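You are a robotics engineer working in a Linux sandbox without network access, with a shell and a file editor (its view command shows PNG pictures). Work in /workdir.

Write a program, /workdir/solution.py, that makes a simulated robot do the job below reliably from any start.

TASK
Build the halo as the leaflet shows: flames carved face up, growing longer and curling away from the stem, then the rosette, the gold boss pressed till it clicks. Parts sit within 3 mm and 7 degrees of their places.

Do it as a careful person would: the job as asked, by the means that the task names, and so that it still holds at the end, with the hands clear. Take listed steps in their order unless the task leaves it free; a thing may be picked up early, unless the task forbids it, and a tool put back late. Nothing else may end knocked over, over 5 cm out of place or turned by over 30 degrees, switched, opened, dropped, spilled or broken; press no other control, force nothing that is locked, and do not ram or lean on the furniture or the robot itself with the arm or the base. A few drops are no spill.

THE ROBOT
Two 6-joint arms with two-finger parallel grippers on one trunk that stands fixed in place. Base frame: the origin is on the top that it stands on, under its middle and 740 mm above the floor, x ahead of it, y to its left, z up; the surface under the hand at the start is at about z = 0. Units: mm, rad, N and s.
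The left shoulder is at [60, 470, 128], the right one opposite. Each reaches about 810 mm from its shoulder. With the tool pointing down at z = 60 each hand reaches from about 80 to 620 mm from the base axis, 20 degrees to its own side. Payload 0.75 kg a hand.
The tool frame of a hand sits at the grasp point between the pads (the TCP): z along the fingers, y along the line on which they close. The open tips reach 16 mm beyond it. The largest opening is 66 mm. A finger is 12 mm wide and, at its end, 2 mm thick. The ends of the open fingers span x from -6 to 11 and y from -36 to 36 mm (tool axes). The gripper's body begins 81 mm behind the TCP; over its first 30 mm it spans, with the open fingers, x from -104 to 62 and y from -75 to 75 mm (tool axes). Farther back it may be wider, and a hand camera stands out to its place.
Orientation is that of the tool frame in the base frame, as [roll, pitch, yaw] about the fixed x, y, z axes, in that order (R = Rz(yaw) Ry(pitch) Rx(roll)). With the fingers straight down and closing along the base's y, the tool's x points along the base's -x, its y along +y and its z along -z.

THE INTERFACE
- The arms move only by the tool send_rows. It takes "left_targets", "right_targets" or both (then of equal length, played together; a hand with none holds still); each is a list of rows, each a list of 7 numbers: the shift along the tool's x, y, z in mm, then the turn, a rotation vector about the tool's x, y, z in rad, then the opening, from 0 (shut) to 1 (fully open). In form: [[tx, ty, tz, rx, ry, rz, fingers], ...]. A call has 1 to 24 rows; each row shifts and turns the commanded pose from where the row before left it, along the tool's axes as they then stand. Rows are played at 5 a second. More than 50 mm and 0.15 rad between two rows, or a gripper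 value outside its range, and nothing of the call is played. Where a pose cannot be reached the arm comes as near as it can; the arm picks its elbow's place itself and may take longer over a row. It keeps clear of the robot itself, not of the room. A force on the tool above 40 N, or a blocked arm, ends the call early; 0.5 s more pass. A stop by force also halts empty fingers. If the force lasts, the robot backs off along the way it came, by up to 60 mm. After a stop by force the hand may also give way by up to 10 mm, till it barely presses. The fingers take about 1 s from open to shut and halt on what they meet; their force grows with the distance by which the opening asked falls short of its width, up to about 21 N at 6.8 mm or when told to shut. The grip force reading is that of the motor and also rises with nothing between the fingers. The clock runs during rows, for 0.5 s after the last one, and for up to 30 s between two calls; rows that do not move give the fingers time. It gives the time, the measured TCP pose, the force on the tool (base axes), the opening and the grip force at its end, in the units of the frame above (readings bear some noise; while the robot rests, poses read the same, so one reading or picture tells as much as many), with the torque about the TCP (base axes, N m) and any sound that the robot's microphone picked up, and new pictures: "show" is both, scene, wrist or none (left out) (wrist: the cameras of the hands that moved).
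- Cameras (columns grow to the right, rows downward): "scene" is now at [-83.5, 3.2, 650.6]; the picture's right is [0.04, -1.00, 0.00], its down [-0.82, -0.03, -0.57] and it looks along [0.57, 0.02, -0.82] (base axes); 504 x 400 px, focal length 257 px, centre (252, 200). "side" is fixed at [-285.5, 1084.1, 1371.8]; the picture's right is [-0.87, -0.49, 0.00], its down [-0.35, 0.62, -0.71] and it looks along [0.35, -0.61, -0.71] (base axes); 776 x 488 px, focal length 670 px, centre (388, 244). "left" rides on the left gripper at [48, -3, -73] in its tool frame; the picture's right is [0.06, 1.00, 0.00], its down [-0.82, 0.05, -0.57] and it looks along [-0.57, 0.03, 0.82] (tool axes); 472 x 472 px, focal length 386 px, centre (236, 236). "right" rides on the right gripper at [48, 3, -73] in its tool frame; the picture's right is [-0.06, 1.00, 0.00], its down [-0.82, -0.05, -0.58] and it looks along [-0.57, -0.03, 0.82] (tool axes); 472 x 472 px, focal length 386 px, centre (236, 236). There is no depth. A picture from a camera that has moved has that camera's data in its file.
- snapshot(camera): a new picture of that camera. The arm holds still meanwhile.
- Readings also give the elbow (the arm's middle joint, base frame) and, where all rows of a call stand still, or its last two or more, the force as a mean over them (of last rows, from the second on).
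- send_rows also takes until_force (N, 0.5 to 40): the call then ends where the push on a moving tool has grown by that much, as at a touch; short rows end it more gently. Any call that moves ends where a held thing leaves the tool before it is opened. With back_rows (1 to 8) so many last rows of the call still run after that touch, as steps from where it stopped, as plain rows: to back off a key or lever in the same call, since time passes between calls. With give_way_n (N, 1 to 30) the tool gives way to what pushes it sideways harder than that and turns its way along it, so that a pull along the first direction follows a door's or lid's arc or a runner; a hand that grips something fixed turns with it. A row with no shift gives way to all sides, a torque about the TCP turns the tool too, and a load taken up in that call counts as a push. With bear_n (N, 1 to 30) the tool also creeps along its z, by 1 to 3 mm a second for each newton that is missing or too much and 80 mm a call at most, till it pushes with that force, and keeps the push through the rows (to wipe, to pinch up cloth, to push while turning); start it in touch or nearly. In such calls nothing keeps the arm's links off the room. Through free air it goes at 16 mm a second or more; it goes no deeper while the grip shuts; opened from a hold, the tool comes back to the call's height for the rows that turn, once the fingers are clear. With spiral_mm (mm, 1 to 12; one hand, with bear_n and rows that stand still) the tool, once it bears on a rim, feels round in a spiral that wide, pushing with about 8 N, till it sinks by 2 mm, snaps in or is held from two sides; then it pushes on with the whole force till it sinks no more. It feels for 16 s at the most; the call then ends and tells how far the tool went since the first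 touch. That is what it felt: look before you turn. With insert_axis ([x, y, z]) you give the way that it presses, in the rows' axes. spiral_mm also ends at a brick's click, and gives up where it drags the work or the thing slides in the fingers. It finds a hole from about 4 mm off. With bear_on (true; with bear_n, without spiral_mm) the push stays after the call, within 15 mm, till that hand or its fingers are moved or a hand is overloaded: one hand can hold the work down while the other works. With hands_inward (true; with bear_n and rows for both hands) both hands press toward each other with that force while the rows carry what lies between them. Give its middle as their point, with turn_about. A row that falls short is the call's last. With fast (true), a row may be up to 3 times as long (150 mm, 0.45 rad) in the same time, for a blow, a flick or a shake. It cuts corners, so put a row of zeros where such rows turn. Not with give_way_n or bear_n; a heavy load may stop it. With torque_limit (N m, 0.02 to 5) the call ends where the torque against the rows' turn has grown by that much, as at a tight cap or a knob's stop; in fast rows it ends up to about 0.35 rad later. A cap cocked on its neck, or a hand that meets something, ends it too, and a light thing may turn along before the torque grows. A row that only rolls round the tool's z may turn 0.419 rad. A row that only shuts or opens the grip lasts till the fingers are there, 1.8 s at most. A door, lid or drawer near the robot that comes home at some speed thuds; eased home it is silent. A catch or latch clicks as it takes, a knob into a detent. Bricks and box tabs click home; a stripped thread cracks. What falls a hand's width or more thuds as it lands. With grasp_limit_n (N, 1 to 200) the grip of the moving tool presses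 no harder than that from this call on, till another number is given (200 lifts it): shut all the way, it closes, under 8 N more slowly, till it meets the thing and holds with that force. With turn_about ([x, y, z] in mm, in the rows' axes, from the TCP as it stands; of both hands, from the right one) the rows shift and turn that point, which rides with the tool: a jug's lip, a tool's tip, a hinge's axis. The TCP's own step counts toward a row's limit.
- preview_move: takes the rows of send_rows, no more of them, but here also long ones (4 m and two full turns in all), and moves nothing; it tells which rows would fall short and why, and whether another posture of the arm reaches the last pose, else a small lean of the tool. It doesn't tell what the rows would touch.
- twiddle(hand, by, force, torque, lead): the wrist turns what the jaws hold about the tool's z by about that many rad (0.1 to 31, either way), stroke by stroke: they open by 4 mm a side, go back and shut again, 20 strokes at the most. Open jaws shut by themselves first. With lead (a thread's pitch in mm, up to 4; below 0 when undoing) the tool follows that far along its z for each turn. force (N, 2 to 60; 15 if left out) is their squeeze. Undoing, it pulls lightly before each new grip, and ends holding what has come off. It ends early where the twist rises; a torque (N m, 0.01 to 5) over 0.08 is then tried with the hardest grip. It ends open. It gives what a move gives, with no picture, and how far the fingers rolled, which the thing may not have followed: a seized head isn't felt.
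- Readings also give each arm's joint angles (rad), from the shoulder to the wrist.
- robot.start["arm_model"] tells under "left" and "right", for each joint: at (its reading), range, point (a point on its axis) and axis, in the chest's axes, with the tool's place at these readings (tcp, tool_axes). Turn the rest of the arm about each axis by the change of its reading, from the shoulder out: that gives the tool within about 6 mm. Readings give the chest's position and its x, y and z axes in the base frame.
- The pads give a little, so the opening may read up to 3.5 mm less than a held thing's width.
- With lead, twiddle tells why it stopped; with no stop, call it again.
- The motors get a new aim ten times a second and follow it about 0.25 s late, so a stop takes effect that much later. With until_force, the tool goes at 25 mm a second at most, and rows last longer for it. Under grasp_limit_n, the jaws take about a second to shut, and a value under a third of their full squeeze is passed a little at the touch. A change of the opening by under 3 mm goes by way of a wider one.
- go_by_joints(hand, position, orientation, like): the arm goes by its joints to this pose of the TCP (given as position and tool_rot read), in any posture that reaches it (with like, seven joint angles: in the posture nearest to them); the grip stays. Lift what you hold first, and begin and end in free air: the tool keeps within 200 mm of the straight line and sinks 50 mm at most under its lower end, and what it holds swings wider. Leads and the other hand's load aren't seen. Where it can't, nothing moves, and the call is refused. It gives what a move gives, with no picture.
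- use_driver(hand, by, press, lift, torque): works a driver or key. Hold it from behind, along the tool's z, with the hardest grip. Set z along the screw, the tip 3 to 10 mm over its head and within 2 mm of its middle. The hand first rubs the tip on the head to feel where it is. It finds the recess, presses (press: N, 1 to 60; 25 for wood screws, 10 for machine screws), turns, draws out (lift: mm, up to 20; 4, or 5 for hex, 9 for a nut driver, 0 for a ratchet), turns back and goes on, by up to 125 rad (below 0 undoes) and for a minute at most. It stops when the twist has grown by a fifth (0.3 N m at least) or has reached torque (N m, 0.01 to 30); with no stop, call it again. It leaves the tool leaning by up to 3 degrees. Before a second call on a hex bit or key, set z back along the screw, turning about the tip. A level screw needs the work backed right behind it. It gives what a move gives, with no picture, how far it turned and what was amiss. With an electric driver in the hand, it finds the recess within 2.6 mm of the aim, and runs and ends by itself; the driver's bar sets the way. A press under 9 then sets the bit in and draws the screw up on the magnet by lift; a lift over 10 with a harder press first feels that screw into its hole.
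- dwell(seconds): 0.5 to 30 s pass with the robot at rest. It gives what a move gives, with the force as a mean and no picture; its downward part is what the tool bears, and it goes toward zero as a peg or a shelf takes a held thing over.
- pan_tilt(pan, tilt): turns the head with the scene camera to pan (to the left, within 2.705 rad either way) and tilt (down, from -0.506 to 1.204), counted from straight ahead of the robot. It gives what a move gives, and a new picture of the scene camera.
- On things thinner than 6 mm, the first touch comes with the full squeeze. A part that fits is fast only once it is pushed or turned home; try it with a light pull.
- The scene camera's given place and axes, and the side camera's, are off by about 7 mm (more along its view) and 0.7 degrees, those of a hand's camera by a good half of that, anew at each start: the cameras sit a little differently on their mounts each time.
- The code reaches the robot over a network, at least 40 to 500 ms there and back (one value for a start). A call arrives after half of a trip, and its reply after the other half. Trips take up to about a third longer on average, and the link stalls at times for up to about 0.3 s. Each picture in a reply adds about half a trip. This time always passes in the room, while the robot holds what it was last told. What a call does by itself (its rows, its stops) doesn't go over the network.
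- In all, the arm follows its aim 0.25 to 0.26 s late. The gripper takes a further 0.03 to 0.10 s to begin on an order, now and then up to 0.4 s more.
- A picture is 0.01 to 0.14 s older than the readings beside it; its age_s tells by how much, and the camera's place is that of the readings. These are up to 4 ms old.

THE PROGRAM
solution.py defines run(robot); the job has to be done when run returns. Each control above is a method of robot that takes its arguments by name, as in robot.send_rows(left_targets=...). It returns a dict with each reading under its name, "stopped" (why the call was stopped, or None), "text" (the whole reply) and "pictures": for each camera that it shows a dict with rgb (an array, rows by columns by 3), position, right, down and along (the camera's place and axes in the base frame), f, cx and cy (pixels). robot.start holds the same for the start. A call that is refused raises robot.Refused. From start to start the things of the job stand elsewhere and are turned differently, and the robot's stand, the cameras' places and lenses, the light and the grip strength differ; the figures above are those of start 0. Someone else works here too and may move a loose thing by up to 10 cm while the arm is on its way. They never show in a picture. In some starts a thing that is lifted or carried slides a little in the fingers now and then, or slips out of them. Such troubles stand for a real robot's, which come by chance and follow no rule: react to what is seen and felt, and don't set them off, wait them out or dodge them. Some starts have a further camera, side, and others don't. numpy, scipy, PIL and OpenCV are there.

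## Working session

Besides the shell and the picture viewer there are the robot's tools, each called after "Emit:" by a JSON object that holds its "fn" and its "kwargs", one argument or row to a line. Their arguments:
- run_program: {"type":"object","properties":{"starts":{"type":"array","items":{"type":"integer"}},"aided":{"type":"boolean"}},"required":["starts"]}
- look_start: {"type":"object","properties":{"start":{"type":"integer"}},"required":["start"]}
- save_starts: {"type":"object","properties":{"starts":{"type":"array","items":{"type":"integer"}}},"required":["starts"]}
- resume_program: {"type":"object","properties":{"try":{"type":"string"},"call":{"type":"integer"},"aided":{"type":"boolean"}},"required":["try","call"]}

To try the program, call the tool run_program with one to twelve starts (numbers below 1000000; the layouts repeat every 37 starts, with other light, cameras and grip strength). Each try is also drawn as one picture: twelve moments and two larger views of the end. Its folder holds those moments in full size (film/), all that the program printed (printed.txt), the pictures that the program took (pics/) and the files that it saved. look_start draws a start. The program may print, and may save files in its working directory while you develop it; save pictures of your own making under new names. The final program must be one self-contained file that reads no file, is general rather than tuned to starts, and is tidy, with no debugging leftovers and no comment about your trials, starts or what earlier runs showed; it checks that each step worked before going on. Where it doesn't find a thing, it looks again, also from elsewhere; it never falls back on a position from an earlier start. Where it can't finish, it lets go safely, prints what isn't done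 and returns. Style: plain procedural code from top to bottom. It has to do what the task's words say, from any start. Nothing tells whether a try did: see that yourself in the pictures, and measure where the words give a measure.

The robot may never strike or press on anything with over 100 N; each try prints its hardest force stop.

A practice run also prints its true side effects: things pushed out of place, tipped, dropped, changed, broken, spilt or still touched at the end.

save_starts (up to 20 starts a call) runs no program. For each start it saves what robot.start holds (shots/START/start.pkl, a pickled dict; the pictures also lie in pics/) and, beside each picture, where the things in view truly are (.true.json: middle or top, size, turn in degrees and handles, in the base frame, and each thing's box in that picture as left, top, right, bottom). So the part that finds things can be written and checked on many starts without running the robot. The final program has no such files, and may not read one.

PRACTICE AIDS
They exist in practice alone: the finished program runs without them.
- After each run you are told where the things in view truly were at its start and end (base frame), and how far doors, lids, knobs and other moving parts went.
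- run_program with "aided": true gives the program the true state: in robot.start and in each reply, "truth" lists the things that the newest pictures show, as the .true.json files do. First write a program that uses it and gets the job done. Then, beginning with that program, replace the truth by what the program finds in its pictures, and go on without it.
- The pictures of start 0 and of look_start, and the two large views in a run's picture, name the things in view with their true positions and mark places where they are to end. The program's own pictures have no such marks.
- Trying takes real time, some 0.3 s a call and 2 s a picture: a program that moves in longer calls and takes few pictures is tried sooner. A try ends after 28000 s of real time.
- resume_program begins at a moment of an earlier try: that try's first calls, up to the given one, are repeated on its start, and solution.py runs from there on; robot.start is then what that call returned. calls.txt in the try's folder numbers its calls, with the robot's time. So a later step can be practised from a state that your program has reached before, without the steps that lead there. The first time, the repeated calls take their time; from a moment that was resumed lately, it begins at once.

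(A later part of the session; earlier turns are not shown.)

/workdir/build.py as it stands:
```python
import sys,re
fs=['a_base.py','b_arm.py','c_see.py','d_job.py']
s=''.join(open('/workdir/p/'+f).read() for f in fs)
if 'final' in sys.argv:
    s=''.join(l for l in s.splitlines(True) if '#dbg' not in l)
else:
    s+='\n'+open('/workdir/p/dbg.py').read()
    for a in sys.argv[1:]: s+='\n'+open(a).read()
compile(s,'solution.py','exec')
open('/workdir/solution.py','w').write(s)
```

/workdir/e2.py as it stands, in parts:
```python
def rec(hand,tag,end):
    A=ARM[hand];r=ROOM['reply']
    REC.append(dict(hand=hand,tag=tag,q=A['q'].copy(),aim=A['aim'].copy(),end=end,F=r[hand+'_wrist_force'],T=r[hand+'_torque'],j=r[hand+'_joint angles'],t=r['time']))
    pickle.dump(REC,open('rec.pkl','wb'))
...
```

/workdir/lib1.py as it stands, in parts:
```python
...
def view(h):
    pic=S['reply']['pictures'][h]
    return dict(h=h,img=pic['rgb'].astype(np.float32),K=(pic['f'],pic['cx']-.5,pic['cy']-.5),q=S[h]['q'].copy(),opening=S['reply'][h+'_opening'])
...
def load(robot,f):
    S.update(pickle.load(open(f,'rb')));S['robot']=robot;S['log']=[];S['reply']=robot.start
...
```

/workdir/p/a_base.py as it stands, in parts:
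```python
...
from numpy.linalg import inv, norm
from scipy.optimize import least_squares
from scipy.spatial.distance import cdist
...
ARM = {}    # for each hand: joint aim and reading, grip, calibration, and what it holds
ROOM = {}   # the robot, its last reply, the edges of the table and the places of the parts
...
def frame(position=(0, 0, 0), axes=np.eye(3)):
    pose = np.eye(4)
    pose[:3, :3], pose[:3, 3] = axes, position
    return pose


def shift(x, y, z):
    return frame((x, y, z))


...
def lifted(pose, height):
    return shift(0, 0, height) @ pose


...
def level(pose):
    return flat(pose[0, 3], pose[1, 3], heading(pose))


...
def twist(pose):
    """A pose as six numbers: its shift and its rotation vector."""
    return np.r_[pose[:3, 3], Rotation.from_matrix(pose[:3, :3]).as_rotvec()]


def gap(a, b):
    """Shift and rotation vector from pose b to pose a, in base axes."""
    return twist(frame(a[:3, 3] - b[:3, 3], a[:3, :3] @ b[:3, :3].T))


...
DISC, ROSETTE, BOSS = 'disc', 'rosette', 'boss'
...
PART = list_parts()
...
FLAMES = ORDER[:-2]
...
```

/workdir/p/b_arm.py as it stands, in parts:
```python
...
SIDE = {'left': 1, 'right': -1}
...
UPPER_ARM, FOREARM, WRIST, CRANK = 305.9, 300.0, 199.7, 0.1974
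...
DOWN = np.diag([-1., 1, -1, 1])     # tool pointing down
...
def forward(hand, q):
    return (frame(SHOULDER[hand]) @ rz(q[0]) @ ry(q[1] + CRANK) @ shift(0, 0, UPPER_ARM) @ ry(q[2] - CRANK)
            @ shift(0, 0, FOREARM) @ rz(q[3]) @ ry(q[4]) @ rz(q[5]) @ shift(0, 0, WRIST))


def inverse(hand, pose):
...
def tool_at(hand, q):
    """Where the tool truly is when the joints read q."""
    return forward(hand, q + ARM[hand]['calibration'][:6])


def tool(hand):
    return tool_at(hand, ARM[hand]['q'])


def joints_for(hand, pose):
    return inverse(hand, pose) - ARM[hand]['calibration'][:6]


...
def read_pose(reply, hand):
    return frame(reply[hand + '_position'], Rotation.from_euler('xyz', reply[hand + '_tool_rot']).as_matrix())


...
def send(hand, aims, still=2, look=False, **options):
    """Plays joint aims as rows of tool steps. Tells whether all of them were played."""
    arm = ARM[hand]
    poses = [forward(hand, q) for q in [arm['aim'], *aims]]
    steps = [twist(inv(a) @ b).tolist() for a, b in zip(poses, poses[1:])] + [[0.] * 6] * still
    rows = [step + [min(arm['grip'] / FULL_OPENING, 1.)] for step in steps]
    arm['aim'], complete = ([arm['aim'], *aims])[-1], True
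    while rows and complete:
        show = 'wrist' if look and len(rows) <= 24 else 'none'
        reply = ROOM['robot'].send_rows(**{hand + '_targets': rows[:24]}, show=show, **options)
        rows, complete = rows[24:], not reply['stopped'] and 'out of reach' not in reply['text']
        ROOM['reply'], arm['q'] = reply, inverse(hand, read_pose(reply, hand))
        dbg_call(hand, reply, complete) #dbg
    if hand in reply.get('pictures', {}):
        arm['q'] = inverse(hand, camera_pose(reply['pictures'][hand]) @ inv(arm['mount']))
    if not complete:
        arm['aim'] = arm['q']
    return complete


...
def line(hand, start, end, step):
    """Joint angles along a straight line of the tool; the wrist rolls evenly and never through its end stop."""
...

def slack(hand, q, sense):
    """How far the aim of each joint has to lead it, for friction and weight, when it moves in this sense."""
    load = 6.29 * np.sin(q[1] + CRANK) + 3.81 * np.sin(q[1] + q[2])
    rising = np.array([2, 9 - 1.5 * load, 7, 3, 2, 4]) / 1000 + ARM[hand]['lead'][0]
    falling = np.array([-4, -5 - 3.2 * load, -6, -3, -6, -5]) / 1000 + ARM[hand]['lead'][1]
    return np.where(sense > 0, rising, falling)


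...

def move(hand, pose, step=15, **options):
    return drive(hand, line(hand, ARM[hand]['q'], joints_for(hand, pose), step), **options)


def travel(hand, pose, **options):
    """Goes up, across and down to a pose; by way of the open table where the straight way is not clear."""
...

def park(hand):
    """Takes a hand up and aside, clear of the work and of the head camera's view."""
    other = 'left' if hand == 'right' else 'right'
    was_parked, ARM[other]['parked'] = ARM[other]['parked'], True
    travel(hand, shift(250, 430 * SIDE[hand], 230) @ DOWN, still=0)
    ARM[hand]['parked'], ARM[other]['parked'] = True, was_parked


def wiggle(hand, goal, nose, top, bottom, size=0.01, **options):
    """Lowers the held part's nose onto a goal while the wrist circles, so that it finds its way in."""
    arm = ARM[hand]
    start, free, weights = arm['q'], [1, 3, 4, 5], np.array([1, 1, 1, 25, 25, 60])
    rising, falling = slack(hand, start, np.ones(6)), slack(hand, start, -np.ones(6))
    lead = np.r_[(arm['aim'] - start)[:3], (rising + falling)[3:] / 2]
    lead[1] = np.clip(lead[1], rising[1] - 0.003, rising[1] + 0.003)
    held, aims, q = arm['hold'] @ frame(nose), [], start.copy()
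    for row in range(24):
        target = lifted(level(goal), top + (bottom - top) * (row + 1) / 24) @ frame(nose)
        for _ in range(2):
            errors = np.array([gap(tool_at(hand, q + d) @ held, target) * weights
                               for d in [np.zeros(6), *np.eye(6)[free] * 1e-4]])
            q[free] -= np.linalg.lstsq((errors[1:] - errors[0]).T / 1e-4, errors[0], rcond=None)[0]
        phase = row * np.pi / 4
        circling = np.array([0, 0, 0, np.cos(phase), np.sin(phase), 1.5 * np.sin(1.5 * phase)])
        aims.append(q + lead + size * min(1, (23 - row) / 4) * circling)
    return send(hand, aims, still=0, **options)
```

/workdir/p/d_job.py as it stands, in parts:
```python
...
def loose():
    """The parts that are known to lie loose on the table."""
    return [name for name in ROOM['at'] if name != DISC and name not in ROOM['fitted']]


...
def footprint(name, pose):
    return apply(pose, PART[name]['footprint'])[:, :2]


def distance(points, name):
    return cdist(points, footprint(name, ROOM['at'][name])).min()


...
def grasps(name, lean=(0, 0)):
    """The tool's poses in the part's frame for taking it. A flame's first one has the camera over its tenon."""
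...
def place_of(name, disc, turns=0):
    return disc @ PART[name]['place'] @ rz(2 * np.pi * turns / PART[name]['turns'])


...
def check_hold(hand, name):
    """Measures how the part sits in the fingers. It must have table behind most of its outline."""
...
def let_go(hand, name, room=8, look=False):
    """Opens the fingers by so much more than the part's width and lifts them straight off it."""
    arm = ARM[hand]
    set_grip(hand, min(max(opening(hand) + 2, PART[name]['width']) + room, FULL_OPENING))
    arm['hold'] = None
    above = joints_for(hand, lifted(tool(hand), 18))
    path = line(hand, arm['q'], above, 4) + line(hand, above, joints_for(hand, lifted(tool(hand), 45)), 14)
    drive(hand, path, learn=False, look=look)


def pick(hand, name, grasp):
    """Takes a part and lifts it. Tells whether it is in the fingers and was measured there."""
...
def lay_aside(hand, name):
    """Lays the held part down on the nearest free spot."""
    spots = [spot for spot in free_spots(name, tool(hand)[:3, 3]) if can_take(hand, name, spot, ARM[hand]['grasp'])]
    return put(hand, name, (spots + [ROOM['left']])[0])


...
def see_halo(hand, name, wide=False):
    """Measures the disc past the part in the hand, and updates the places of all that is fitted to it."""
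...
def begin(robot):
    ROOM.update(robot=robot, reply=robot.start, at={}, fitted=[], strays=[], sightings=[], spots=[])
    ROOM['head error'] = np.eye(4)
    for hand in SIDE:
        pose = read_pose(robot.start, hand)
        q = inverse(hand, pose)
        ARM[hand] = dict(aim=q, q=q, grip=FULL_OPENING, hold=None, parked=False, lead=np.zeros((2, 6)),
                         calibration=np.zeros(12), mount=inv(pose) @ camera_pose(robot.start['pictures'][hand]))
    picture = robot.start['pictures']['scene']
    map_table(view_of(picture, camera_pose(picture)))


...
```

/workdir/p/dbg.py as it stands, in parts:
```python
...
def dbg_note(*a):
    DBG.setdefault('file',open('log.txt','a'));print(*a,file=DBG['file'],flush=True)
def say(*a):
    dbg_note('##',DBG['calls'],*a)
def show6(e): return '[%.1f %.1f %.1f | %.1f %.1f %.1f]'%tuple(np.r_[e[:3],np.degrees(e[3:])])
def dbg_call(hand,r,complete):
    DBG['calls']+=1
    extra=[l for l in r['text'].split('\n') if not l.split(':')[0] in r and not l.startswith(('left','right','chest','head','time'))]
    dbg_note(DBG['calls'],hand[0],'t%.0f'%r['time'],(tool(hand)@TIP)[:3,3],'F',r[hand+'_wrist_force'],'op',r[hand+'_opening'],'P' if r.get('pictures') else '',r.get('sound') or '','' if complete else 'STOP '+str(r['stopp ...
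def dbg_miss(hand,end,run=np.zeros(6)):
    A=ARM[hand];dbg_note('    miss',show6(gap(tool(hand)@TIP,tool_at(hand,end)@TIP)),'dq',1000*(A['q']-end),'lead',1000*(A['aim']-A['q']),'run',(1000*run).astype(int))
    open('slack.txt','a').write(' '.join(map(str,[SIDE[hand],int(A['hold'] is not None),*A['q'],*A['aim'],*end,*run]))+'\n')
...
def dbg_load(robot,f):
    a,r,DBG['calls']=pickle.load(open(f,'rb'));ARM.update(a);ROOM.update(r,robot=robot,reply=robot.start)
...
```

```bash
cd /workdir && cat > an3.py <<'EOF'
from tv import *
np.set_printoptions(precision=1,suppress=True,linewidth=200)
for st in (24,5):
    R=pickle.load(open(f'runs/016_start{st}/rec.pkl','rb'))
    for hand in SIDE:
        rr=[r for r in R if r['hand']==hand]
        J=np.array([np.delete(r['j'],2) for r in rr]);Q=np.array([r['q'] for r in rr])
        print(st,hand,'j-q mean',1000*(J-Q).mean(0),'std',1000*(J-Q).std(0))
        e=np.array([gap(forward(hand,j),forward(hand,q)) for j,q in zip(J,Q)])*[1,1,1,1000,1000,1000];print('   pose diff',e.mean(0),e.std(0))
        if st==24 and hand=='right':
            for r,j in zip(rr,J): print(r['tag'].ljust(7),'q',r['q'],'lead',1000*(r['aim']-j),'dq',1000*(j-r['end']),gap(forward(hand,r['q']),forward(hand,r['end']))[:3])
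EOF
python3 an3.py
```

```text
24 left j-q mean [2478.1    1.7   -2.    -1.8    0.3  361.6] std [ 377.5    1.1    1.6    4.8    1.3 3421.7]
   pose diff [  0.2 912.7  -0.3 -12.4   0.1 -68.7] [   0.3  171.9    0.3   11.5    1.2 1950.6]
24 right j-q mean [-0.   1.8 -2.   0.2  0.6 -0.8] std [0.6 1.1 1.7 0.9 1.3 1. ]
   pose diff [ 0.1  0.3 -0.4 -0.3  0.3  0.8] [0.3 0.2 0.4 1.1 0.9 1.1]
reset   q [ 0.2 -0.5  2.1 -0.   1.6  0.2] lead [  1.5 -13.5   3.7   0.   -5.6   1.5] dq [-1.5 13.5 -3.7  0.   5.6 -1.5] [ 0.7 -0.5 -1.5]
travel  q [1.2 0.7 0.9 0.  1.6 0.8] lead [  5.1  -0.4 -27.1  -4.9   8.9   8.9] dq [-3.1 -3.8 21.1  2.  -6.9 -4.9] [-0.  -3.5 -3.4]
down    q [ 1.2  0.7  0.9 -0.   1.5  0.8] lead [  1.8 -11.    4.2  -0.9  -6.7   5.9] dq [-0.1  6.8  2.8 -2.   0.7 -1.9] [ 0.3 -1.4 -4. ]
hover   q [1.2 0.7 1.  0.  1.5 0.8] lead [  1.8 -12.6   7.6   0.2  -5.6   3.7] dq [-0.1  8.4 -0.6  2.  -0.4  0.1] [-0.1 -0.2 -4.1]
rest    q [1.2 0.7 1.  0.  1.5 0.8] lead [  1.8 -14.6   5.6   0.2  -3.6   3.7] dq [-0.1 10.4  1.4  2.  -2.4  0.1] [-0.3 -0.5 -4.9]
up      q [1.2 0.7 0.9 0.  1.5 0.8] lead [  1.8 -36.7 -16.4   0.2   5.4   1.7] dq [-0.1  4.4 10.4  2.  -3.4  2.1] [-1.8 -1.7 -5. ]
travel  q [ 1.2  0.9  0.5 -0.   1.7  0.3] lead [  2.8  -3.9 -22.9   0.5   7.3  -3.9] dq [-1.6 -1.2 16.9 -3.  -5.3 -1.1] [ 0.4 -1.6 -3.9]
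down    q [ 1.2  0.9  0.6 -0.   1.6  0.3] lead [  0.8 -35.9  -6.6   5.8   0.3   6.8] dq [ 0.4  1.1 13.6 -3.  -6.3 -3.1] [ 0.3 -1.4 -4.3]
hover   q [ 1.2  0.9  0.7 -0.   1.6  0.3] lead [  0.8 -33.2  -0.5   4.5  -1.9   6.6] dq [ 0.4 -0.9  7.5 -2.  -4.1 -3.1] [ 0.5 -0.8 -1.2]
rest    q [ 1.2  0.9  0.7 -0.   1.6  0.3] lead [  0.8 -33.2  -1.5   4.5  -1.9   6.6] dq [ 0.4 -0.9  8.5 -2.  -4.1 -3.1] [ 0.3 -0.9 -1. ]
up      q [ 1.2  0.9  0.6 -0.   1.6  0.3] lead [  0.8  -9.9 -11.5   2.3   0.    7. ] dq [ 0.4  5.   5.5  0.   2.  -3.1] [-0.7 -1.4 -3.8]
travel  q [1.1 0.5 1.2 0.  1.4 1.4] lead [ -0.7 -40.2   6.9   0.3  -7.7   3.7] dq [-2.5 10.   0.1  2.   2.3  0.3] [ 0.7 -1.5 -4.3]
down    q [1.1 0.5 1.2 0.  1.4 1.4] lead [  4.3 -15.1  17.1   0.3 -17.    3.7] dq [ -2.5  11.6 -10.1   2.   11.    0.3] [ 0.8 -0.7 -2.4]
hover   q [1.1 0.5 1.3 0.  1.3 1.4] lead [  3.  -10.1   6.9  -2.7 -11.1   0.2] dq [-1.5  7.2  0.1  0.   5.1 -4.7] [-0.2 -1.9 -3.6]
rest    q [1.1 0.5 1.3 0.  1.3 1.4] lead [  3.  -12.1   4.9  -2.7 -11.1   0.2] dq [-1.5  9.2  2.1  0.   5.1 -4.7] [-0.6 -2.  -4.1]
up      q [1.1 0.5 1.3 0.  1.4 1.4] lead [  3.  -39.3 -11.1  -2.7   1.8   8.7] dq [-1.5  9.1  5.1  0.   0.2 -4.7] [-0.8 -2.  -5.4]
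travel  q [ 1.3  0.9  0.5 -0.   1.8 -0.3] lead [  0.4 -25.9  20.7   2.3 -17.2  -2.7] dq [  0.9  20.9 -26.7  -5.   19.2  -2.3] [ 0.3 -0.4 -3.4]
down    q [ 1.3  0.9  0.6 -0.   1.7 -0.3] lead [ -2.8 -43.3   3.3   2.6  -5.3   3.6] dq [-1.1  8.4  3.7  0.  -0.7 -0.3] [ 0.3 -0.8 -4.9]
hover   q [ 1.3  0.9  0.7  0.   1.6 -0.2] lead [ -1.8 -39.    4.9  -0.4  -8.1   2.6] dq [-2.1  4.1  2.1  3.   2.1  0.7] [ 0.2 -1.2 -2.6]
rest    q [ 1.3  0.9  0.7  0.   1.6 -0.2] lead [ -1.8 -37.    4.9  -0.4  -8.1   2.6] dq [-2.1  2.1  2.1  3.   2.1  0.7] [ 0.3 -1.3 -2.1]
up      q [ 1.3  0.9  0.6  0.   1.7 -0.2] lead [  2.6 -17.    3.9  -3.   -8.3   2.6] dq [-1.1 12.  -9.9  0.  10.3  0.7] [ 0.6 -1.2 -3.6]
travel  q [ 1.1  0.3  1.5 -0.   1.3  2.1] lead [ -3.  -32.3   2.1  -1.3  -1.9  12.9] dq [-0.4  5.2  4.9 -2.  -3.7 -8.9] [-0.  -1.5 -4.3]
down    q [ 1.1  0.4  1.5 -0.   1.3  2.1] lead [-2.  -5.1 -2.4  3.  -1.3  5.3] dq [-1.4  3.7  9.4  0.  -4.7 -1.9] [-0.  -2.3 -4.3]
hover   q [ 1.1  0.4  1.6 -0.   1.2  2.1] lead [ 2.8 -5.4  2.   2.7 -5.5  1.7] dq [-1.4  3.9  5.   0.  -0.5  2.1] [-0.6 -2.1 -3.4]
rest    q [1.1 0.4 1.6 0.  1.2 2.1] lead [ 2.8 -7.4 -0.   2.7 -5.5  1.7] dq [-1.4  5.9  7.   0.  -0.5  2.1] [-0.6 -2.5 -4.2]
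up      q [1.1 0.4 1.5 0.  1.3 2.1] lead [  1.8 -31.9 -16.2  -5.    3.5   2.4] dq [-0.4  4.7 10.2  2.  -1.5 -6.9] [-1.3 -2.9 -4.9]
travel  q [ 1.4  0.7  0.8 -0.   1.6 -0.8] lead [  5.4 -11.7  -6.6  -1.   -4.3  -4.2] dq [-3.9  7.5  0.6 -2.   6.3 -0.8] [ 2.  -2.1 -3.4]
down    q [ 1.4  0.7  0.9  0.   1.5 -0.8] lead [  2.7 -37.1   4.7   2.8  -5.3  -0.2] dq [-0.9  3.8  2.3  0.  -0.7 -4.8] [ 0.3 -1.  -1.9]
hover   q [ 1.4  0.7  0.9  0.   1.5 -0.8] lead [  2.8 -10.7   4.8  -2.8  -6.9   8.4] dq [-0.9  6.4  2.2  0.   0.9 -4.8] [ 0.1 -1.4 -3.4]
rest    q [ 1.4  0.7  0.9  0.   1.5 -0.8] lead [  2.8 -10.7   2.8  -2.8  -6.9   8.4] dq [-0.9  6.4  4.2  0.   0.9 -4.8] [-0.  -1.6 -4.4]
up      q [ 1.4  0.7  0.9 -0.   1.5 -0.8] lead [  0.8 -44.   -5.1   2.1  -3.    2.4] dq [ 1.1 11.3 -0.9 -5.   5.   1.2] [ 0.5 -1.5 -4.9]
travel  q [1.2 0.2 1.6 0.  1.3 2.8] lead [ -4.3 -31.3   5.5   0.7   0.1   4.1] dq [ 0.7  6.3  1.5  2.  -5.3 -0.1] [-0.5  0.3 -2.7]
down    q [1.2 0.3 1.7 0.  1.2 2.8] lead [-1.4 -9.2  8.7  0.7 -8.5 -4.8] dq [-2.3  8.7 -1.7  2.   2.5 -0.1] [ 0.2 -1.1 -2.9]
hover   q [ 1.2  0.3  1.7 -0.   1.2  2.8] lead [  0.8  -9.    9.4  -0.5 -12.3   1.2] dq [ 0.7  8.5 -2.4 -2.   6.3 -6.1] [-0.4 -1.3 -2.7]
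rest    q [ 1.2  0.3  1.7 -0.   1.2  2.8] lead [  0.8  -9.    9.4  -0.5 -12.3   1.2] dq [ 0.7  8.5 -2.4 -2.   6.3 -6.1] [-0.5 -1.7 -3.1]
up      q [ 1.2  0.3  1.7 -0.   1.2  2.8] lead [ -1.7 -29.2 -13.    4.5   0.6   4.1] dq [-2.3  4.   7.  -2.   1.4 -0.1] [-0.2 -3.1 -3.7]
travel  q [ 1.4  0.5  1.2  0.   1.5 -1.4] lead [  4.6 -12.2  -0.8   1.1  -9.5  -1.8] dq [-2.6  8.7 -5.2  2.  11.  -3.2] [ 0.7 -1.4 -2.2]
down    q [ 1.4  0.5  1.2 -0.   1.4 -1.4] lead [ 1.4 -7.5  6.2  0.2 -6.8  3.2] dq [ 0.4  3.9  0.8 -3.   0.8  0.8] [ 0.3 -0.9 -1.9]
hover   q [ 1.4  0.6  1.3 -0.   1.3 -1.4] lead [-0.6 -9.9 10.5  6.  -9.9  0.2] dq [ 2.4  6.9 -3.5 -3.   3.9  3.8] [-0.7 -0.6 -2.3]
rest    q [ 1.4  0.6  1.3 -0.   1.3 -1.4] lead [-0.6 -9.9  8.5  6.  -7.9  0.2] dq [ 2.4  6.9 -1.5 -3.   1.9  3.8] [-0.9 -0.9 -3.1]
up      q [ 1.4  0.5  1.2 -0.   1.4 -1.4] lead [ -3.8 -38.8  -4.1   4.3  -4.   -1.1] dq [ 0.4  8.3 -1.9 -2.   6.  -3.2] [ 0.2 -1.3 -4. ]
travel  q [ 1.3  0.2  1.6  0.   1.3 -2.7] lead [ -3.4 -29.4   4.9  -0.7  -3.5  -1.1] dq [ 0.1  4.4  2.1  3.  -2.2 -3.9] [-0.7 -0.6 -2.6]
down    q [ 1.3  0.3  1.7 -0.   1.2 -2.7] lead [ -3.4  -7.4   6.1   0.  -10.6   3.5] dq [ 0.1  6.9  0.9 -3.   4.6  0.1] [ 0.5 -1.7 -2.6]
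hover   q [ 1.3  0.3  1.7 -0.   1.2 -2.7] lead [  1.7  -7.3   4.7   5.5 -11.4  -3.5] dq [ 0.1  6.7  2.3 -3.   5.4  7.1] [-0.2 -2.3 -2.8]
rest    q [ 1.3  0.3  1.7 -0.   1.2 -2.7] lead [  1.7  -7.3   4.7   5.5 -11.4  -3.5] dq [ 0.1  6.7  2.3 -3.   5.4  7.1] [-0.4 -2.5 -3.3]
up      q [ 1.3  0.3  1.7 -0.   1.2 -2.7] lead [ -5.8 -30.4  -8.6   2.3  -3.6  -0.5] dq [ 2.1  5.2  2.6  0.   5.6 -3.9] [-1.  -2.6 -2.9]
5 left j-q mean [2479.8    1.8   -2.2   -0.2    0.6  361.8] std [ 378.1    1.3    2.1    4.7    1.9 3423.5]
   pose diff [  0.1 912.4  -0.3 -13.3   0.3 478.7] [   0.2  171.9    0.3   13.4    1.6 1893.5]
5 right j-q mean [-0.2  1.6 -2.1  0.1  0.5 -1. ] std [0.6 1.1 1.6 1.  1.6 1. ]
   pose diff [ 0.1  0.3 -0.2  0.1  0.1  0.9] [0.3 0.2 0.4 1.3 1.  1.1]
```

```bash
cd /workdir && cp -r p p_old14 && python3 - <<'EOF'
import re
s=open('p/b_arm.py').read()
a=s.index('def slack(');b=s.index('def move(')
s=s[:a]+'''def slack(q, sense):
    """How far the aim of each joint has to lead it, for friction and weight, when it moves in this sense."""
    load = 6.29 * np.sin(q[1] + CRANK) + 3.81 * np.sin(q[1] + q[2])
    return np.where(sense > 0, [2.5, 5 - 1.6 * load, 3.5, 1.5, 3, 4], [-2, -3 - 4 * load, -11, -1.5, -8, -4]) / 1000


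def drive(hand, path, **options):
    """Takes the joints along a path, each aim leading by its joint's slack, and eases into the end."""
    arm = ARM[hand]
    before, end = [arm['q'], *path][-2:]
    length = norm(gap(forward(hand, before), forward(hand, end)) * [1, 1, 1, 200, 200, 200])
    path = path[:-1] + [end + (before - end) * left / length for left in (12, 5, 1.5) if left < 0.7 * length] + [end]
    aim, reached, aims = arm['aim'], arm['q'], []
    run = np.zeros(6) #dbg
    for q in path:
        change = q - reached
        moving = abs(change) > 0.0015
        new = np.where(moving, q + slack(q, change), aim)
        reached = np.where(moving, q, reached)
        run = np.where(moving, np.where(run * change > 0, run + change, change), run) #dbg
        step = gap(forward(hand, new), forward(hand, aim))
        count = int(max(norm(step[:3]) / 47, norm(step[3:]) / 0.14)) + 1
        aims += [aim + (new - aim) * (k + 1) / count for k in range(count)]
        aim = new
    complete = send(hand, aims, **options)
    dbg_miss(hand, end, run) #dbg
    return complete


'''+s[b:]
a=s.index('def park(')
s=s[:a]+'''def park(hand):
    """Takes a hand up and aside, clear of the work and of the head camera's view."""
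    arm, other = ARM[hand], 'left' if hand == 'right' else 'right'
    was_parked, ARM[other]['parked'] = ARM[other]['parked'], True
    travel(hand, shift(250, 430 * SIDE[hand], 230) @ DOWN, still=0)
    arm['parked'], ARM[other]['parked'] = True, was_parked
    if not arm['aim known']:
        pose = forward(hand, arm['aim'])
        reply = ROOM['robot'].go_by_joints(hand=hand, position=pose[:3, 3].tolist(),
                                           orientation=Rotation.from_matrix(pose[:3, :3]).as_euler('xyz').tolist(),
                                           like=list(ROOM['reply'][hand + '_joint angles']))
        ROOM['reply'], arm['q'], arm['aim known'] = reply, inverse(hand, read_pose(reply, hand)), True
        dbg_call(hand, reply, True) #dbg


def approach(hand, pose, **options):
    """Comes down to a pose so that shoulder and elbow both end up sinking."""
    end = joints_for(hand, pose)
    above = end - [0, 0.014, 0.035, 0, -0.049, 0]
    path = line(hand, ARM[hand]['q'], above, 10) + [above + (end - above) * k / 5 for k in range(6)]
    return drive(hand, path, **options)


def creep(hand, target, nose, stir=(0, 0), rows=18, **options):
    """Eases the held part's nose to a target. Shoulder and elbow only sink; the wrist circles against its friction.

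    stir gives the width of the circling at the nose, at the beginning and towards the end.
    """
    arm = ARM[hand]
    weights, held = np.array([1, 1, 1, 25, 25, 60]), arm['hold'] @ frame(nose)
    errors = np.array([gap(tool_at(hand, arm['q'] + d) @ held, target @ frame(nose)) * weights
                       for d in [np.zeros(6), *np.eye(6)[1:] * 1e-4]])
    slope = np.r_[(errors[1:] - errors[0]).T / 1e-4, 4 * np.eye(5)]
    change = np.r_[0, lsq_linear(slope, np.r_[-errors[0], np.zeros(5)], ([0, 0, -1, -1, -1], 1)).x]
    aims = []
    for row in range(1, rows + 1):
        phase, width = row * np.pi / 3, np.interp(row, (0, rows - 9), stir)
        size = (np.array([0, 0, 0, 3.5, 7.5, 7]) + 5 * width) / 1000 * min(1, (rows - row) / 9)
        circling = np.array([0, 0, 0, np.cos(phase), np.sin(phase), np.sin(1.25 * phase)])
        aims.append(arm['aim'] + change * min(1, row / (rows - 6)) + size * circling)
    return send(hand, aims, still=0, **options)


'''
s=s.replace("        arm['aim'] = arm['q']\n","        arm['aim'], arm['aim known'] = arm['q'], False\n")
open('p/b_arm.py','w').write(s)
s=open('p/a_base.py').read().replace('import least_squares','import least_squares, lsq_linear');open('p/a_base.py','w').write(s)
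s=open('p/d_job.py').read().replace(', learn=False','').replace(" lead=np.zeros((2, 6)),\n                         calibration=np.zeros(12), mount"," calibration=np.zeros(12),\n                         mount").replace("pictures'][hand]))\n    picture","pictures'][hand]))\n        ARM[hand]['aim known'] = False\n    picture");open('p/d_job.py','w').write(s)
EOF
cat > e3.py <<'EOF'
def run(robot):
    dbg_load(robot,'/workdir/runs/014_start24/state101.pkl')
    for hand in SIDE:
        ARM[hand]['aim known']=False;park(hand)
    for hand,name in (('right','right long flame'),('left','left long flame')):
        assert pick(hand,name,grasps(name)[0]);arm=ARM[hand];nose=PART[name]['nose']
        for slot in FLAMES:
            goal=lambda: level(place_of(slot,ROOM['at'][DISC]))
            if min(distance(footprint(name,goal()),o) for o in loose())<12: continue
            def off(t):
                dbg_note('   off',t,show6(twist(inv(goal()@frame(nose))@tool(hand)@arm['hold']@frame(nose))))
            say('trial',hand,slot)
            travel(hand,lifted(goal(),50)@arm['grasp'],look=True,still=3)
            check_hold(hand,name);see_halo(hand,name,True)
            approach(hand,lifted(goal(),23)@inv(arm['hold']),look=True)
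            check_hold(hand,name);see_halo(hand,name);off('hover')
            for h in (20.5,19,18):
                creep(hand,lifted(goal(),h),nose);off(h)
            creep(hand,lifted(goal(),12),nose,(0.2,0.8),24,look=True);off('in')
            check_hold(hand,name);see_halo(hand,name);off('seen')
            move(hand,lifted(tool(hand),16),3,still=0)
        lay_aside(hand,name)
EOF
python3 build.py e3.py
```

```text
(no output)
```

Emit:
{"fn": "resume_program", "kwargs": {
  "try": "014_start24",
  "call": 101,
  "aided": true
}}

```text
start 24: the program ran to its end; ended at 1156 s after 160 calls; force stops 0; side effects: none; picture: runs/017_start24/film.png
truly, at the start (base frame, mm): halo disc middle [230.0, -18.0, 19.0], turned -52.0 degrees; crown flame middle [264.0, -248.0, 8.0], turned -145.0 degrees; left long flame middle [179.0, 311.0, 8.0], turned -88.0 degrees; right long flame middle [434.0, -301.0, 8.0], turned -78.0 degrees; left medium flame middle [370.0, 272.0, 8.0], turned -138.0 degrees; right medium flame middle [183.0, 173.0, 8.0], turned -24.0 degrees; left short flame middle [338.0, -360.0, 8.0], turned 126.0 degrees; right short flame middle [278.0, 296.0, 8.0], turned -149.0 degrees; left tiny flame middle [401.0, 91.0, 8.0], turned 60.0 degrees; right tiny flame middle [453.0, -149.0, 8.0], turned 11.0 degrees; lotus rosette middle [432.0, -51.0, 7.0], turned 134.0 degrees; gold boss middle [302.0, 144.0, 9.0], turned -9.0 degrees; lantern roof middle [365.0, 545.0, 32.0], turned -90.0 degrees; bud finial middle [240.0, 450.0, 21.0], turned -90.0 degrees; battery candle middle [240.0, 650.0, 31.0], turned -90.0 degrees; lantern leaflet middle [618.0, 790.0, 133.0], turned -90.0 degrees
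truly, at the end (base frame, mm): halo disc middle [166.0, -7.0, 19.0], turned -69.0 degrees; crown flame middle [264.0, -248.0, 8.0], turned -145.0 degrees; left long flame middle [177.0, 311.0, 8.0], turned -87.0 degrees; right long flame middle [154.0, -198.0, 8.0], turned 70.0 degrees; left medium flame middle [370.0, 272.0, 8.0], turned -138.0 degrees; right medium flame middle [183.0, 173.0, 8.0], turned -24.0 degrees; left short flame middle [338.0, -360.0, 8.0], turned 126.0 degrees; right short flame middle [278.0, 296.0, 8.0], turned -149.0 degrees; left tiny flame middle [401.0, 91.0, 8.0], turned 60.0 degrees; right tiny flame middle [453.0, -149.0, 8.0], turned 11.0 degrees; lotus rosette middle [432.0, -51.0, 7.0], turned 134.0 degrees; gold boss middle [302.0, 144.0, 9.0], turned -9.0 degrees; bud finial middle [240.0, 450.0, 21.0], turned -90.0 degrees; lantern roof middle [365.0, 545.0, 32.0], turned -90.0 degrees; battery candle middle [240.0, 650.0, 31.0], turned -90.0 degrees
```

```bash
cd /workdir; grep -v "^[0-9]* [lr] t" runs/017_start24/log.txt | cut -c1-110 | grep -v "miss" | head -220
```

```text
## 105 pick right long flame right [16.0 1.2 18.5 | 0.0 0.0 0.0]
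   sight right long flame 257 1.0 [0.3 -0.9 1.3 | -0.0 -0.1 0.6]
   hold 212 0.99 [-2.6 -0.5 -0.5 | 0.8 0.4 -3.1] vs grasp [-2.6 -0.3 0.9 | 0.6 0.5 -3.5]
## 109 trial right crown flame
   hold 163 0.99 [0.1 -0.3 0.2 | -0.9 -0.1 0.2] vs grasp [-2.5 -0.6 1.1 | -0.3 0.5 -3.3]
   halo 114 0.98 [0.1 -2.5 0.5 | -0.0 -0.1 1.3]
   hold 190 0.99 [-0.1 0.1 0.0 | 0.4 0.2 -0.1] vs grasp [-2.6 -0.5 1.1 | 0.2 0.6 -3.4]
   halo 106 1.0 [0.1 0.1 0.7 | -0.0 -0.1 -0.0]
   off hover [0.3 0.4 23.6 | 0.4 0.0 0.0]
   off 20.5 [-1.4 -1.9 17.0 | -0.1 0.4 0.2]
   off 19 [0.2 -0.3 16.1 | 0.3 0.1 -0.1]
   off 18 [0.2 -0.0 14.8 | 0.7 0.2 -0.1]
   off in [0.1 0.4 12.3 | 0.4 0.2 -0.2]
   hold 146 0.99 [-0.0 -0.1 0.3 | -0.4 0.4 -0.0] vs grasp [-2.6 -0.5 1.5 | -0.2 1.0 -3.4]
   halo 83 1.0 [-0.1 0.6 0.7 | -0.1 -0.1 -0.3]
   off seen [0.2 0.0 12.6 | 0.0 0.6 0.1]
## 116 trial right left long flame
   hold 183 0.99 [1.2 0.4 -1.9 | -0.4 2.7 -1.3] vs grasp [-1.4 -0.2 -0.5 | -0.6 3.7 -4.7]
   halo 125 0.99 [0.5 0.3 0.5 | 0.0 -0.1 -0.2]
   hold 191 1.0 [-0.0 0.1 -0.1 | 0.4 0.0 -0.0] vs grasp [-1.4 -0.1 -0.6 | -0.2 3.7 -4.7]
   halo 120 0.99 [-0.1 -0.1 0.5 | -0.0 -0.1 -0.0]
   off hover [-0.0 -0.5 22.3 | 0.2 -0.1 -0.1]
   off 20.5 [-1.4 -1.3 15.8 | 0.2 0.3 0.2]
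   off 19 [0.0 0.2 15.7 | 0.6 0.0 0.1]
   off 18 [-0.1 -0.1 15.7 | 0.5 0.2 0.2]
   off in [-0.1 1.1 13.4 | 0.5 0.1 -0.2]
   hold 146 0.99 [-0.3 -0.1 1.3 | -0.3 2.6 -0.0] vs grasp [-1.7 -0.2 0.7 | -0.4 6.3 -4.7]
   halo 104 1.0 [-1.0 0.1 0.8 | 0.0 -0.1 0.2]
   off seen [0.3 0.1 14.9 | 0.2 2.7 -0.4]
## 123 trial right right long flame
   hold 190 0.99 [0.0 0.0 -0.5 | -0.2 -0.4 -0.1] vs grasp [-1.7 -0.2 0.2 | -0.6 5.9 -4.8]
   halo 104 1.0 [-2.4 -0.9 0.3 | -0.1 -0.1 -0.3]
   hold 184 1.0 [0.0 0.0 -0.2 | 0.2 -0.2 0.0] vs grasp [-1.7 -0.1 0.1 | -0.5 5.7 -4.8]
   halo 110 0.99 [-0.1 -0.2 0.6 | -0.1 -0.0 0.0]
   off hover [-0.9 -0.6 22.6 | 0.1 -0.2 -0.3]
   off 20.5 [-0.0 -0.5 17.3 | 0.1 -0.5 0.3]
   off 19 [0.0 -0.4 16.6 | 0.1 -0.6 -0.1]
   off 18 [-0.7 0.0 15.7 | 0.1 -0.4 0.2]
   off in [0.5 0.5 13.1 | 0.1 -0.6 -0.1]
   hold 151 0.98 [-0.1 0.0 0.6 | -0.0 0.6 -0.0] vs grasp [-1.7 -0.1 0.7 | -0.4 6.3 -4.8]
   halo 96 1.0 [0.4 0.2 0.2 | -0.1 0.0 0.0]
   off seen [0.2 0.1 13.8 | 0.0 0.1 -0.1]
## 130 trial right left medium flame
   hold 111 1.0 [-0.2 0.2 -0.3 | 0.8 -0.3 -0.2] vs grasp [-1.9 0.1 0.4 | 0.4 5.9 -5.0]
   halo 120 0.99 [2.3 1.3 0.5 | 0.0 0.0 0.1]
   hold 124 0.99 [0.2 -0.1 -0.5 | 0.1 -0.5 0.1] vs grasp [-1.8 0.0 -0.0 | 0.4 5.4 -4.9]
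   halo 112 0.99 [-0.2 -0.3 0.4 | 0.0 -0.0 -0.1]
   off hover [1.5 0.2 20.3 | 0.1 -0.4 0.2]
   off 20.5 [-2.9 -0.8 15.6 | 0.2 0.3 0.2]
   off 19 [0.7 -0.7 16.3 | 0.3 -0.4 -0.2]
   off 18 [0.3 -0.5 15.3 | 0.2 -0.3 0.0]
   off in [1.2 1.0 14.6 | 0.4 -0.6 0.0]
   hold 121 1.0 [-0.2 -0.1 0.5 | -1.0 1.9 -0.1] vs grasp [-1.9 -0.1 0.5 | -0.5 7.3 -5.0]
   halo 115 0.99 [-0.7 -1.5 0.5 | 0.0 -0.0 -0.2]
   off seen [2.7 1.0 15.3 | -0.7 1.3 0.1]
## 138 trial right right medium flame
   hold 186 0.99 [-0.4 0.2 0.7 | 0.7 1.3 -0.2] vs grasp [-2.2 0.2 1.2 | 0.2 8.6 -5.2]
   halo 102 0.95 [-3.1 -0.4 0.3 | -0.0 -0.0 -0.0]
   hold 178 0.98 [0.2 -0.1 -0.4 | -0.1 -0.4 0.1] vs grasp [-2.1 -0.0 0.8 | 0.0 8.2 -5.1]
   halo 108 0.93 [0.2 0.0 0.2 | -0.1 0.1 0.0]
   off hover [-0.5 -0.1 20.2 | 0.2 -0.2 -0.1]
   off 20.5 [-0.3 -0.7 17.7 | -0.2 -0.4 -0.0]
   off 19 [1.0 0.1 16.6 | 0.1 -0.7 0.3]
   off 18 [0.0 -1.5 15.6 | -0.3 -0.4 -0.1]
   off in [-0.2 1.4 14.1 | 0.7 -0.3 -0.0]
   hold 146 0.99 [-0.0 -0.1 0.6 | -0.7 0.5 0.0] vs grasp [-2.0 -0.1 1.5 | -0.6 8.7 -5.0]
   halo 92 0.9 [0.4 0.8 0.2 | -0.1 0.1 0.3]
   off seen [0.5 0.3 14.8 | -0.0 0.2 -0.3]
## 146 trial right left short flame
   hold 199 0.98 [1.3 0.7 -4.6 | 1.0 -3.2 -1.2] vs grasp [-1.4 0.4 -3.3 | 0.2 5.4 -6.2]
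   halo 96 0.98 [2.9 0.7 0.0 | 0.0 0.1 -0.1]
   hold 196 0.99 [-0.0 0.0 0.1 | 0.1 0.2 -0.1] vs grasp [-1.4 0.4 -3.2 | 0.2 5.6 -6.3]
   halo 113 1.0 [-0.3 -0.0 0.3 | 0.1 -0.0 -0.1]
   off hover [0.5 0.7 20.6 | -0.0 0.2 0.0]
   off 20.5 [-2.4 0.0 16.2 | 0.2 0.6 -0.0]
   off 19 [0.3 -1.6 16.0 | -0.2 -0.1 0.0]
   off 18 [-0.2 0.5 16.1 | 0.6 0.2 -0.0]
   off in [2.0 0.1 12.7 | 0.1 -0.4 0.1]
   hold 175 0.94 [-0.4 -0.1 1.2 | -1.2 3.0 -0.4] vs grasp [-1.7 0.4 -1.9 | -0.9 8.7 -6.6]
   halo 91 0.95 [-0.7 0.9 0.2 | 0.1 -0.1 -0.3]
   off seen [0.5 0.0 14.2 | -1.2 2.7 -0.0]
## 154 trial right right short flame
   hold 202 0.96 [0.6 0.9 -0.3 | 1.2 0.5 -1.5] vs grasp [-1.1 1.2 -2.3 | 0.2 9.1 -8.2]
   halo 108 0.95 [-2.7 -1.0 -0.2 | -0.0 0.0 0.1]
   hold 198 0.98 [0.1 -0.0 -0.2 | 0.1 -0.5 0.0] vs grasp [-1.0 1.2 -2.6 | 0.2 8.6 -8.2]
   halo 113 0.97 [-0.0 0.1 -0.0 | 0.0 0.1 -0.0]
   off hover [0.9 -0.5 20.0 | 0.1 -0.2 0.0]
   off 20.5 [-1.1 0.6 17.1 | 0.4 -0.1 0.2]
   off 19 [0.6 -0.7 16.9 | 0.1 -0.4 0.1]
   off 18 [0.4 -0.2 16.1 | 0.3 -0.5 0.0]
   off in [-0.1 -0.1 14.0 | 0.4 0.0 0.2]
   hold 165 0.99 [0.2 -0.1 0.9 | -0.0 1.3 0.2] vs grasp [-0.7 1.1 -1.7 | 0.3 9.9 -8.1]
   halo 99 0.95 [0.1 0.5 0.0 | 0.0 0.1 -0.3]
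   off seen [0.6 0.2 15.0 | 0.4 1.3 0.6]
## 162 trial right left tiny flame
   hold 203 0.96 [-0.3 0.1 -0.7 | -0.1 -0.8 -0.2] vs grasp [-1.2 1.2 -2.4 | 0.1 9.1 -8.2]
   halo 141 0.96 [2.1 0.5 -0.0 | -0.1 0.1 0.0]
   hold 200 0.99 [0.0 0.0 0.0 | 0.1 -0.3 -0.1] vs grasp [-1.1 1.2 -2.4 | 0.2 8.8 -8.3]
   halo 65 0.87 [-0.2 -0.1 0.1 | 0.0 0.0 -0.1]
   off hover [0.8 -0.2 21.5 | -0.1 -0.2 0.2]
   off 20.5 [-1.1 0.2 15.7 | 0.2 -0.1 -0.2]
   off 19 [-1.3 0.4 15.6 | 0.3 -0.4 -0.2]
   off 18 [-0.5 -0.2 15.7 | 0.2 -0.5 -0.1]
   off in [2.5 -0.8 14.1 | -0.3 -0.9 0.2]
   hold 191 0.95 [0.1 -0.0 -0.3 | -0.1 0.4 -0.1] vs grasp [-1.1 1.2 -2.7 | 0.1 9.2 -8.4]
   halo 56 0.88 [0.0 0.7 0.1 | 0.0 0.0 -0.4]
   off seen [2.2 0.2 13.8 | -0.4 -0.5 0.5]
## 170 trial right right tiny flame
   hold 198 0.97 [-0.5 -0.3 1.1 | -1.1 0.4 -0.2] vs grasp [-1.4 1.0 -1.6 | -0.9 9.7 -8.5]
   halo 137 1.0 [-1.8 -0.7 -0.2 | 0.1 0.1 0.2]
   hold 185 0.91 [0.2 0.2 -0.6 | 1.1 0.6 0.2] vs grasp [-1.3 1.2 -2.2 | 0.3 10.2 -8.4]
   halo 123 1.0 [0.2 -0.0 -0.0 | 0.1 0.1 -0.0]
   off hover [0.2 0.7 19.7 | 1.1 0.9 -0.2]
   off 20.5 [-0.0 0.3 16.1 | 1.0 0.4 0.3]
   off 19 [-0.4 -0.6 15.8 | 0.8 0.6 0.0]
   off 18 [0.9 0.7 15.4 | 1.1 0.3 -0.0]
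   off in [1.7 -0.2 14.2 | 0.9 0.6 -0.1]
   hold 166 0.9 [0.2 0.0 -0.5 | 0.2 -0.8 -0.0] vs grasp [-1.2 1.2 -2.8 | 0.4 9.4 -8.4]
   halo 98 1.0 [-0.5 -0.0 0.2 | 0.0 0.1 -0.1]
   off seen [1.5 0.2 13.6 | 1.1 -0.2 0.0]
## 177 put right long flame right [147.3 -230.3 0.0 | 0.0 0.0 70.9]
   hold 251 1.0 [-0.2 -0.1 0.7 | -0.9 0.2 -0.1] vs grasp [-1.3 1.1 -2.1 | -0.5 9.7 -8.4]
## 182 pick left long flame left [16.0 -1.2 18.5 | 0.0 0.0 0.0]
   sight left long flame 269 1.0 [-1.3 -1.9 -1.1 | 0.2 0.4 0.7]
   hold 205 1.0 [-1.5 0.4 -0.0 | 0.3 0.2 2.6] vs grasp [-1.1 -0.0 0.4 | 0.2 0.2 2.4]
## 188 trial left crown flame
   hold 179 0.99 [0.1 0.0 -0.2 | -0.1 -0.0 0.1] vs grasp [-1.0 -0.0 0.2 | 0.1 0.2 2.5]
   halo 121 0.97 [0.4 0.9 -0.2 | -0.0 -0.0 0.1]
   hold 149 1.0 [-0.0 0.1 0.2 | 0.2 0.1 -0.0] vs grasp [-1.0 0.0 0.4 | 0.3 0.3 2.5]
   halo 124 0.99 [0.1 -0.1 0.1 | 0.0 -0.1 -0.0]
   off hover [-1.7 0.7 23.2 | -0.1 0.1 -0.2]
   off 20.5 [-0.4 1.0 18.6 | 0.2 -0.3 -0.3]
   off 19 [-0.6 0.5 17.7 | 0.1 -0.3 -0.2]
   off 18 [0.0 -0.1 17.4 | -0.1 -0.5 0.1]
   off in [-1.2 -0.9 15.7 | -0.3 -0.5 0.0]
   hold 137 1.0 [0.0 0.1 0.0 | 0.3 0.0 0.0] vs grasp [-1.0 0.1 0.4 | 0.5 0.3 2.5]
   halo 111 0.99 [-0.0 -0.1 -0.0 | 0.0 -0.1 0.0]
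   off seen [-1.1 -0.8 15.8 | -0.0 -0.4 0.1]
## 196 trial left left long flame
   hold 160 0.99 [0.1 -0.0 -0.2 | 0.1 -0.2 0.1] vs grasp [-0.9 0.1 0.2 | 0.6 0.1 2.6]
   halo 123 0.96 [-0.8 0.2 -0.1 | -0.1 -0.0 -0.0]
   hold 171 0.99 [-0.1 -0.0 -0.1 | 0.0 -0.2 0.1] vs grasp [-0.9 0.0 0.2 | 0.6 -0.1 2.6]
   halo 126 0.96 [0.0 -0.4 -0.1 | -0.0 -0.0 0.0]
   off hover [-0.2 1.8 22.7 | -0.3 0.1 -0.3]
   off 20.5 [0.6 0.7 18.1 | -0.2 -0.3 -0.1]
   off 19 [0.6 0.1 17.2 | -0.4 -0.2 -0.2]
   off 18 [-0.4 0.1 16.2 | -0.4 0.1 0.3]
   off in [1.2 1.3 13.7 | -0.1 -0.2 0.1]
   hold 146 1.0 [0.0 0.0 0.2 | -0.0 0.3 -0.0] vs grasp [-0.9 0.1 0.4 | 0.6 0.2 2.6]
   halo 102 0.99 [0.1 1.0 -0.2 | -0.0 -0.1 0.7]
   off seen [0.6 -0.1 13.9 | -0.1 0.1 -0.6]
## 203 trial left right long flame
   hold 180 0.98 [-0.1 -0.1 -0.1 | -0.4 0.3 0.0] vs grasp [-1.0 -0.0 0.2 | 0.3 0.5 2.7]
   halo 121 0.94 [1.5 -0.2 0.1 | -0.0 -0.0 0.0]
   hold 163 0.98 [0.1 0.0 -0.1 | 0.2 -0.1 0.0] vs grasp [-1.0 -0.0 0.1 | 0.5 0.4 2.7]
   halo 134 1.0 [0.1 -0.1 0.3 | -0.0 -0.1 -0.1]
   off hover [-1.0 -0.1 23.8 | 0.1 -0.2 -0.3]
   off 20.5 [-1.3 2.4 16.9 | 0.6 -0.1 0.1]
   off 19 [0.7 0.6 15.0 | -0.1 -0.3 -0.1]
   off 18 [0.3 0.6 14.8 | -0.2 -0.1 -0.1]
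   off in [-0.4 -0.4 13.2 | -0.2 0.0 0.2]
   hold 133 0.99 [-0.1 0.1 0.6 | 0.4 0.4 0.0] vs grasp [-1.1 0.1 0.7 | 0.9 0.7 2.7]
   halo 115 1.0 [-0.9 -0.0 0.4 | -0.0 0.1 0.1]
   off seen [0.2 0.1 13.9 | 0.3 0.4 0.1]
## 210 trial left left medium flame
   hold 123 1.0 [0.2 -0.1 -0.5 | -0.4 -0.8 -0.0] vs grasp [-0.9 0.0 0.2 | 0.5 -0.1 2.7]
   halo 116 0.97 [-2.3 -0.2 -0.2 | -0.1 -0.0 0.2]
   hold 151 0.97 [-0.2 0.0 0.4 | 0.1 0.4 0.1] vs grasp [-1.1 0.1 0.6 | 0.6 0.3 2.7]
   halo 118 0.96 [-0.2 -0.2 -0.4 | 0.0 0.0 -0.0]
   off hover [1.1 1.6 22.9 | 0.1 0.7 -0.3]
   off 20.5 [0.7 0.3 17.3 | -0.4 0.4 -0.1]
   off 19 [0.5 0.6 17.0 | -0.3 0.5 0.0]
   off 18 [0.9 0.6 16.9 | -0.3 0.4 0.1]
   off in [-2.0 -0.3 16.0 | -0.8 1.2 -0.3]
   hold 130 0.97 [0.2 -0.0 -0.0 | -0.0 0.4 0.0] vs grasp [-1.0 0.0 0.6 | 0.5 0.7 2.8]
   halo 112 1.0 [0.3 0.3 -0.2 | 0.0 0.0 0.0]
   off seen [-2.2 -0.2 16.0 | -0.8 1.6 -0.2]
## 218 trial left right medium flame
   hold 184 0.99 [-1.2 -0.5 -1.4 | -0.5 1.8 1.2] vs grasp [-2.2 -0.5 -0.8 | -0.0 2.4 4.0]
   halo 101 0.96 [2.7 -0.7 0.1 | -0.0 -0.0 -0.0]
   hold 169 0.99 [0.0 0.0 -0.1 | 0.0 -0.2 -0.0] vs grasp [-2.2 -0.4 -0.9 | 0.0 2.2 4.0]
   halo 115 0.95 [0.1 -0.0 0.1 | -0.0 -0.1 0.0]
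   off hover [-1.0 -1.3 23.9 | -0.1 -0.5 -0.3]
   off 20.5 [-1.2 1.8 15.3 | 0.4 -0.3 -0.1]
   off 19 [-1.3 0.4 15.1 | 0.2 -0.1 0.2]
   off 18 [1.8 0.4 13.9 | 0.0 -0.8 -0.2]
   off in [-1.4 -0.9 12.4 | -0.0 0.1 0.1]
   hold 133 1.0 [-0.2 0.0 1.1 | 0.3 1.6 0.0] vs grasp [-2.3 -0.4 0.3 | 0.3 3.9 4.1]
   halo 104 0.94 [-1.5 1.4 0.2 | -0.0 -0.0 0.1]
   off seen [0.2 0.0 13.6 | 0.3 1.7 0.0]
## 226 trial left left short flame
   hold 182 0.96 [0.1 0.0 -0.3 | 0.3 -0.1 0.2] vs grasp [-2.3 -0.4 -0.0 | 0.6 3.8 4.3]
   halo 117 0.99 [-2.7 -0.2 -0.4 | -0.0 -0.0 0.2]
   hold 181 0.98 [-0.0 0.0 0.1 | -0.0 0.0 -0.0] vs grasp [-2.3 -0.4 0.0 | 0.6 3.8 4.3]
   halo 128 1.0 [0.1 0.1 -0.4 | -0.1 -0.0 0.0]
   off hover [1.3 1.1 20.9 | 0.2 0.6 -0.1]
   off 20.5 [1.0 -1.0 18.9 | -0.2 0.4 -0.3]
   off 19 [1.8 -0.5 17.5 | -0.1 0.2 -0.0]
   off 18 [-0.3 0.0 17.4 | -0.1 0.8 0.3]
   off in [-0.1 0.6 13.6 | 0.0 0.8 -0.2]
   hold 141 0.99 [-0.1 -0.0 0.3 | -0.2 0.4 0.1] vs grasp [-2.4 -0.4 0.4 | 0.4 4.3 4.3]
   halo 111 1.0 [-0.1 -0.3 -0.4 | -0.0 0.1 0.2]
   off seen [0.1 0.2 14.0 | -0.1 1.2 -0.3]
## 234 trial left right short flame
   hold 162 1.0 [0.0 -0.0 -0.5 | -0.1 -0.6 -0.2] vs grasp [-2.4 -0.4 -0.1 | 0.3 3.6 4.1]
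   halo 104 0.96 [2.5 -0.8 0.1 | -0.0 0.0 0.1]
   hold 169 1.0 [0.1 0.0 -0.1 | 0.0 -0.2 -0.0] vs grasp [-2.3 -0.4 -0.3 | 0.3 3.5 4.1]
   halo 114 0.95 [0.2 0.2 0.3 | -0.1 -0.0 -0.0]
   off hover [0.5 -2.3 22.8 | 0.1 -0.6 -0.0]
   off 20.5 [-2.9 0.4 15.6 | 0.5 0.4 -0.2]
   off 19 [0.1 -0.0 15.1 | 0.4 -0.4 0.0]
   off 18 [-1.2 1.2 15.2 | 0.4 -0.0 0.1]
   off in [2.0 0.6 13.6 | 0.3 -0.8 -0.1]
   hold 169 1.0 [-0.3 -0.1 0.3 | 0.2 1.6 0.3] vs grasp [-2.6 -0.5 0.0 | 0.5 5.1 4.4]
   halo 114 0.96 [0.0 0.9 0.2 | -0.1 -0.0 0.7]
   off seen [2.5 0.0 14.0 | 0.5 0.8 -0.5]
## 242 trial left left tiny flame
   hold 191 0.96 [3.3 -1.0 -4.2 | 0.1 -0.3 3.0] vs grasp [0.3 -1.2 -4.5 | 0.7 4.8 7.3]
   halo 147 0.93 [-2.3 0.0 -0.2 | -0.1 0.1 0.1]
   hold 178 0.94 [0.0 -0.0 -0.1 | -0.2 -0.2 -0.0] vs grasp [0.4 -1.2 -4.6 | 0.5 4.6 7.3]
```

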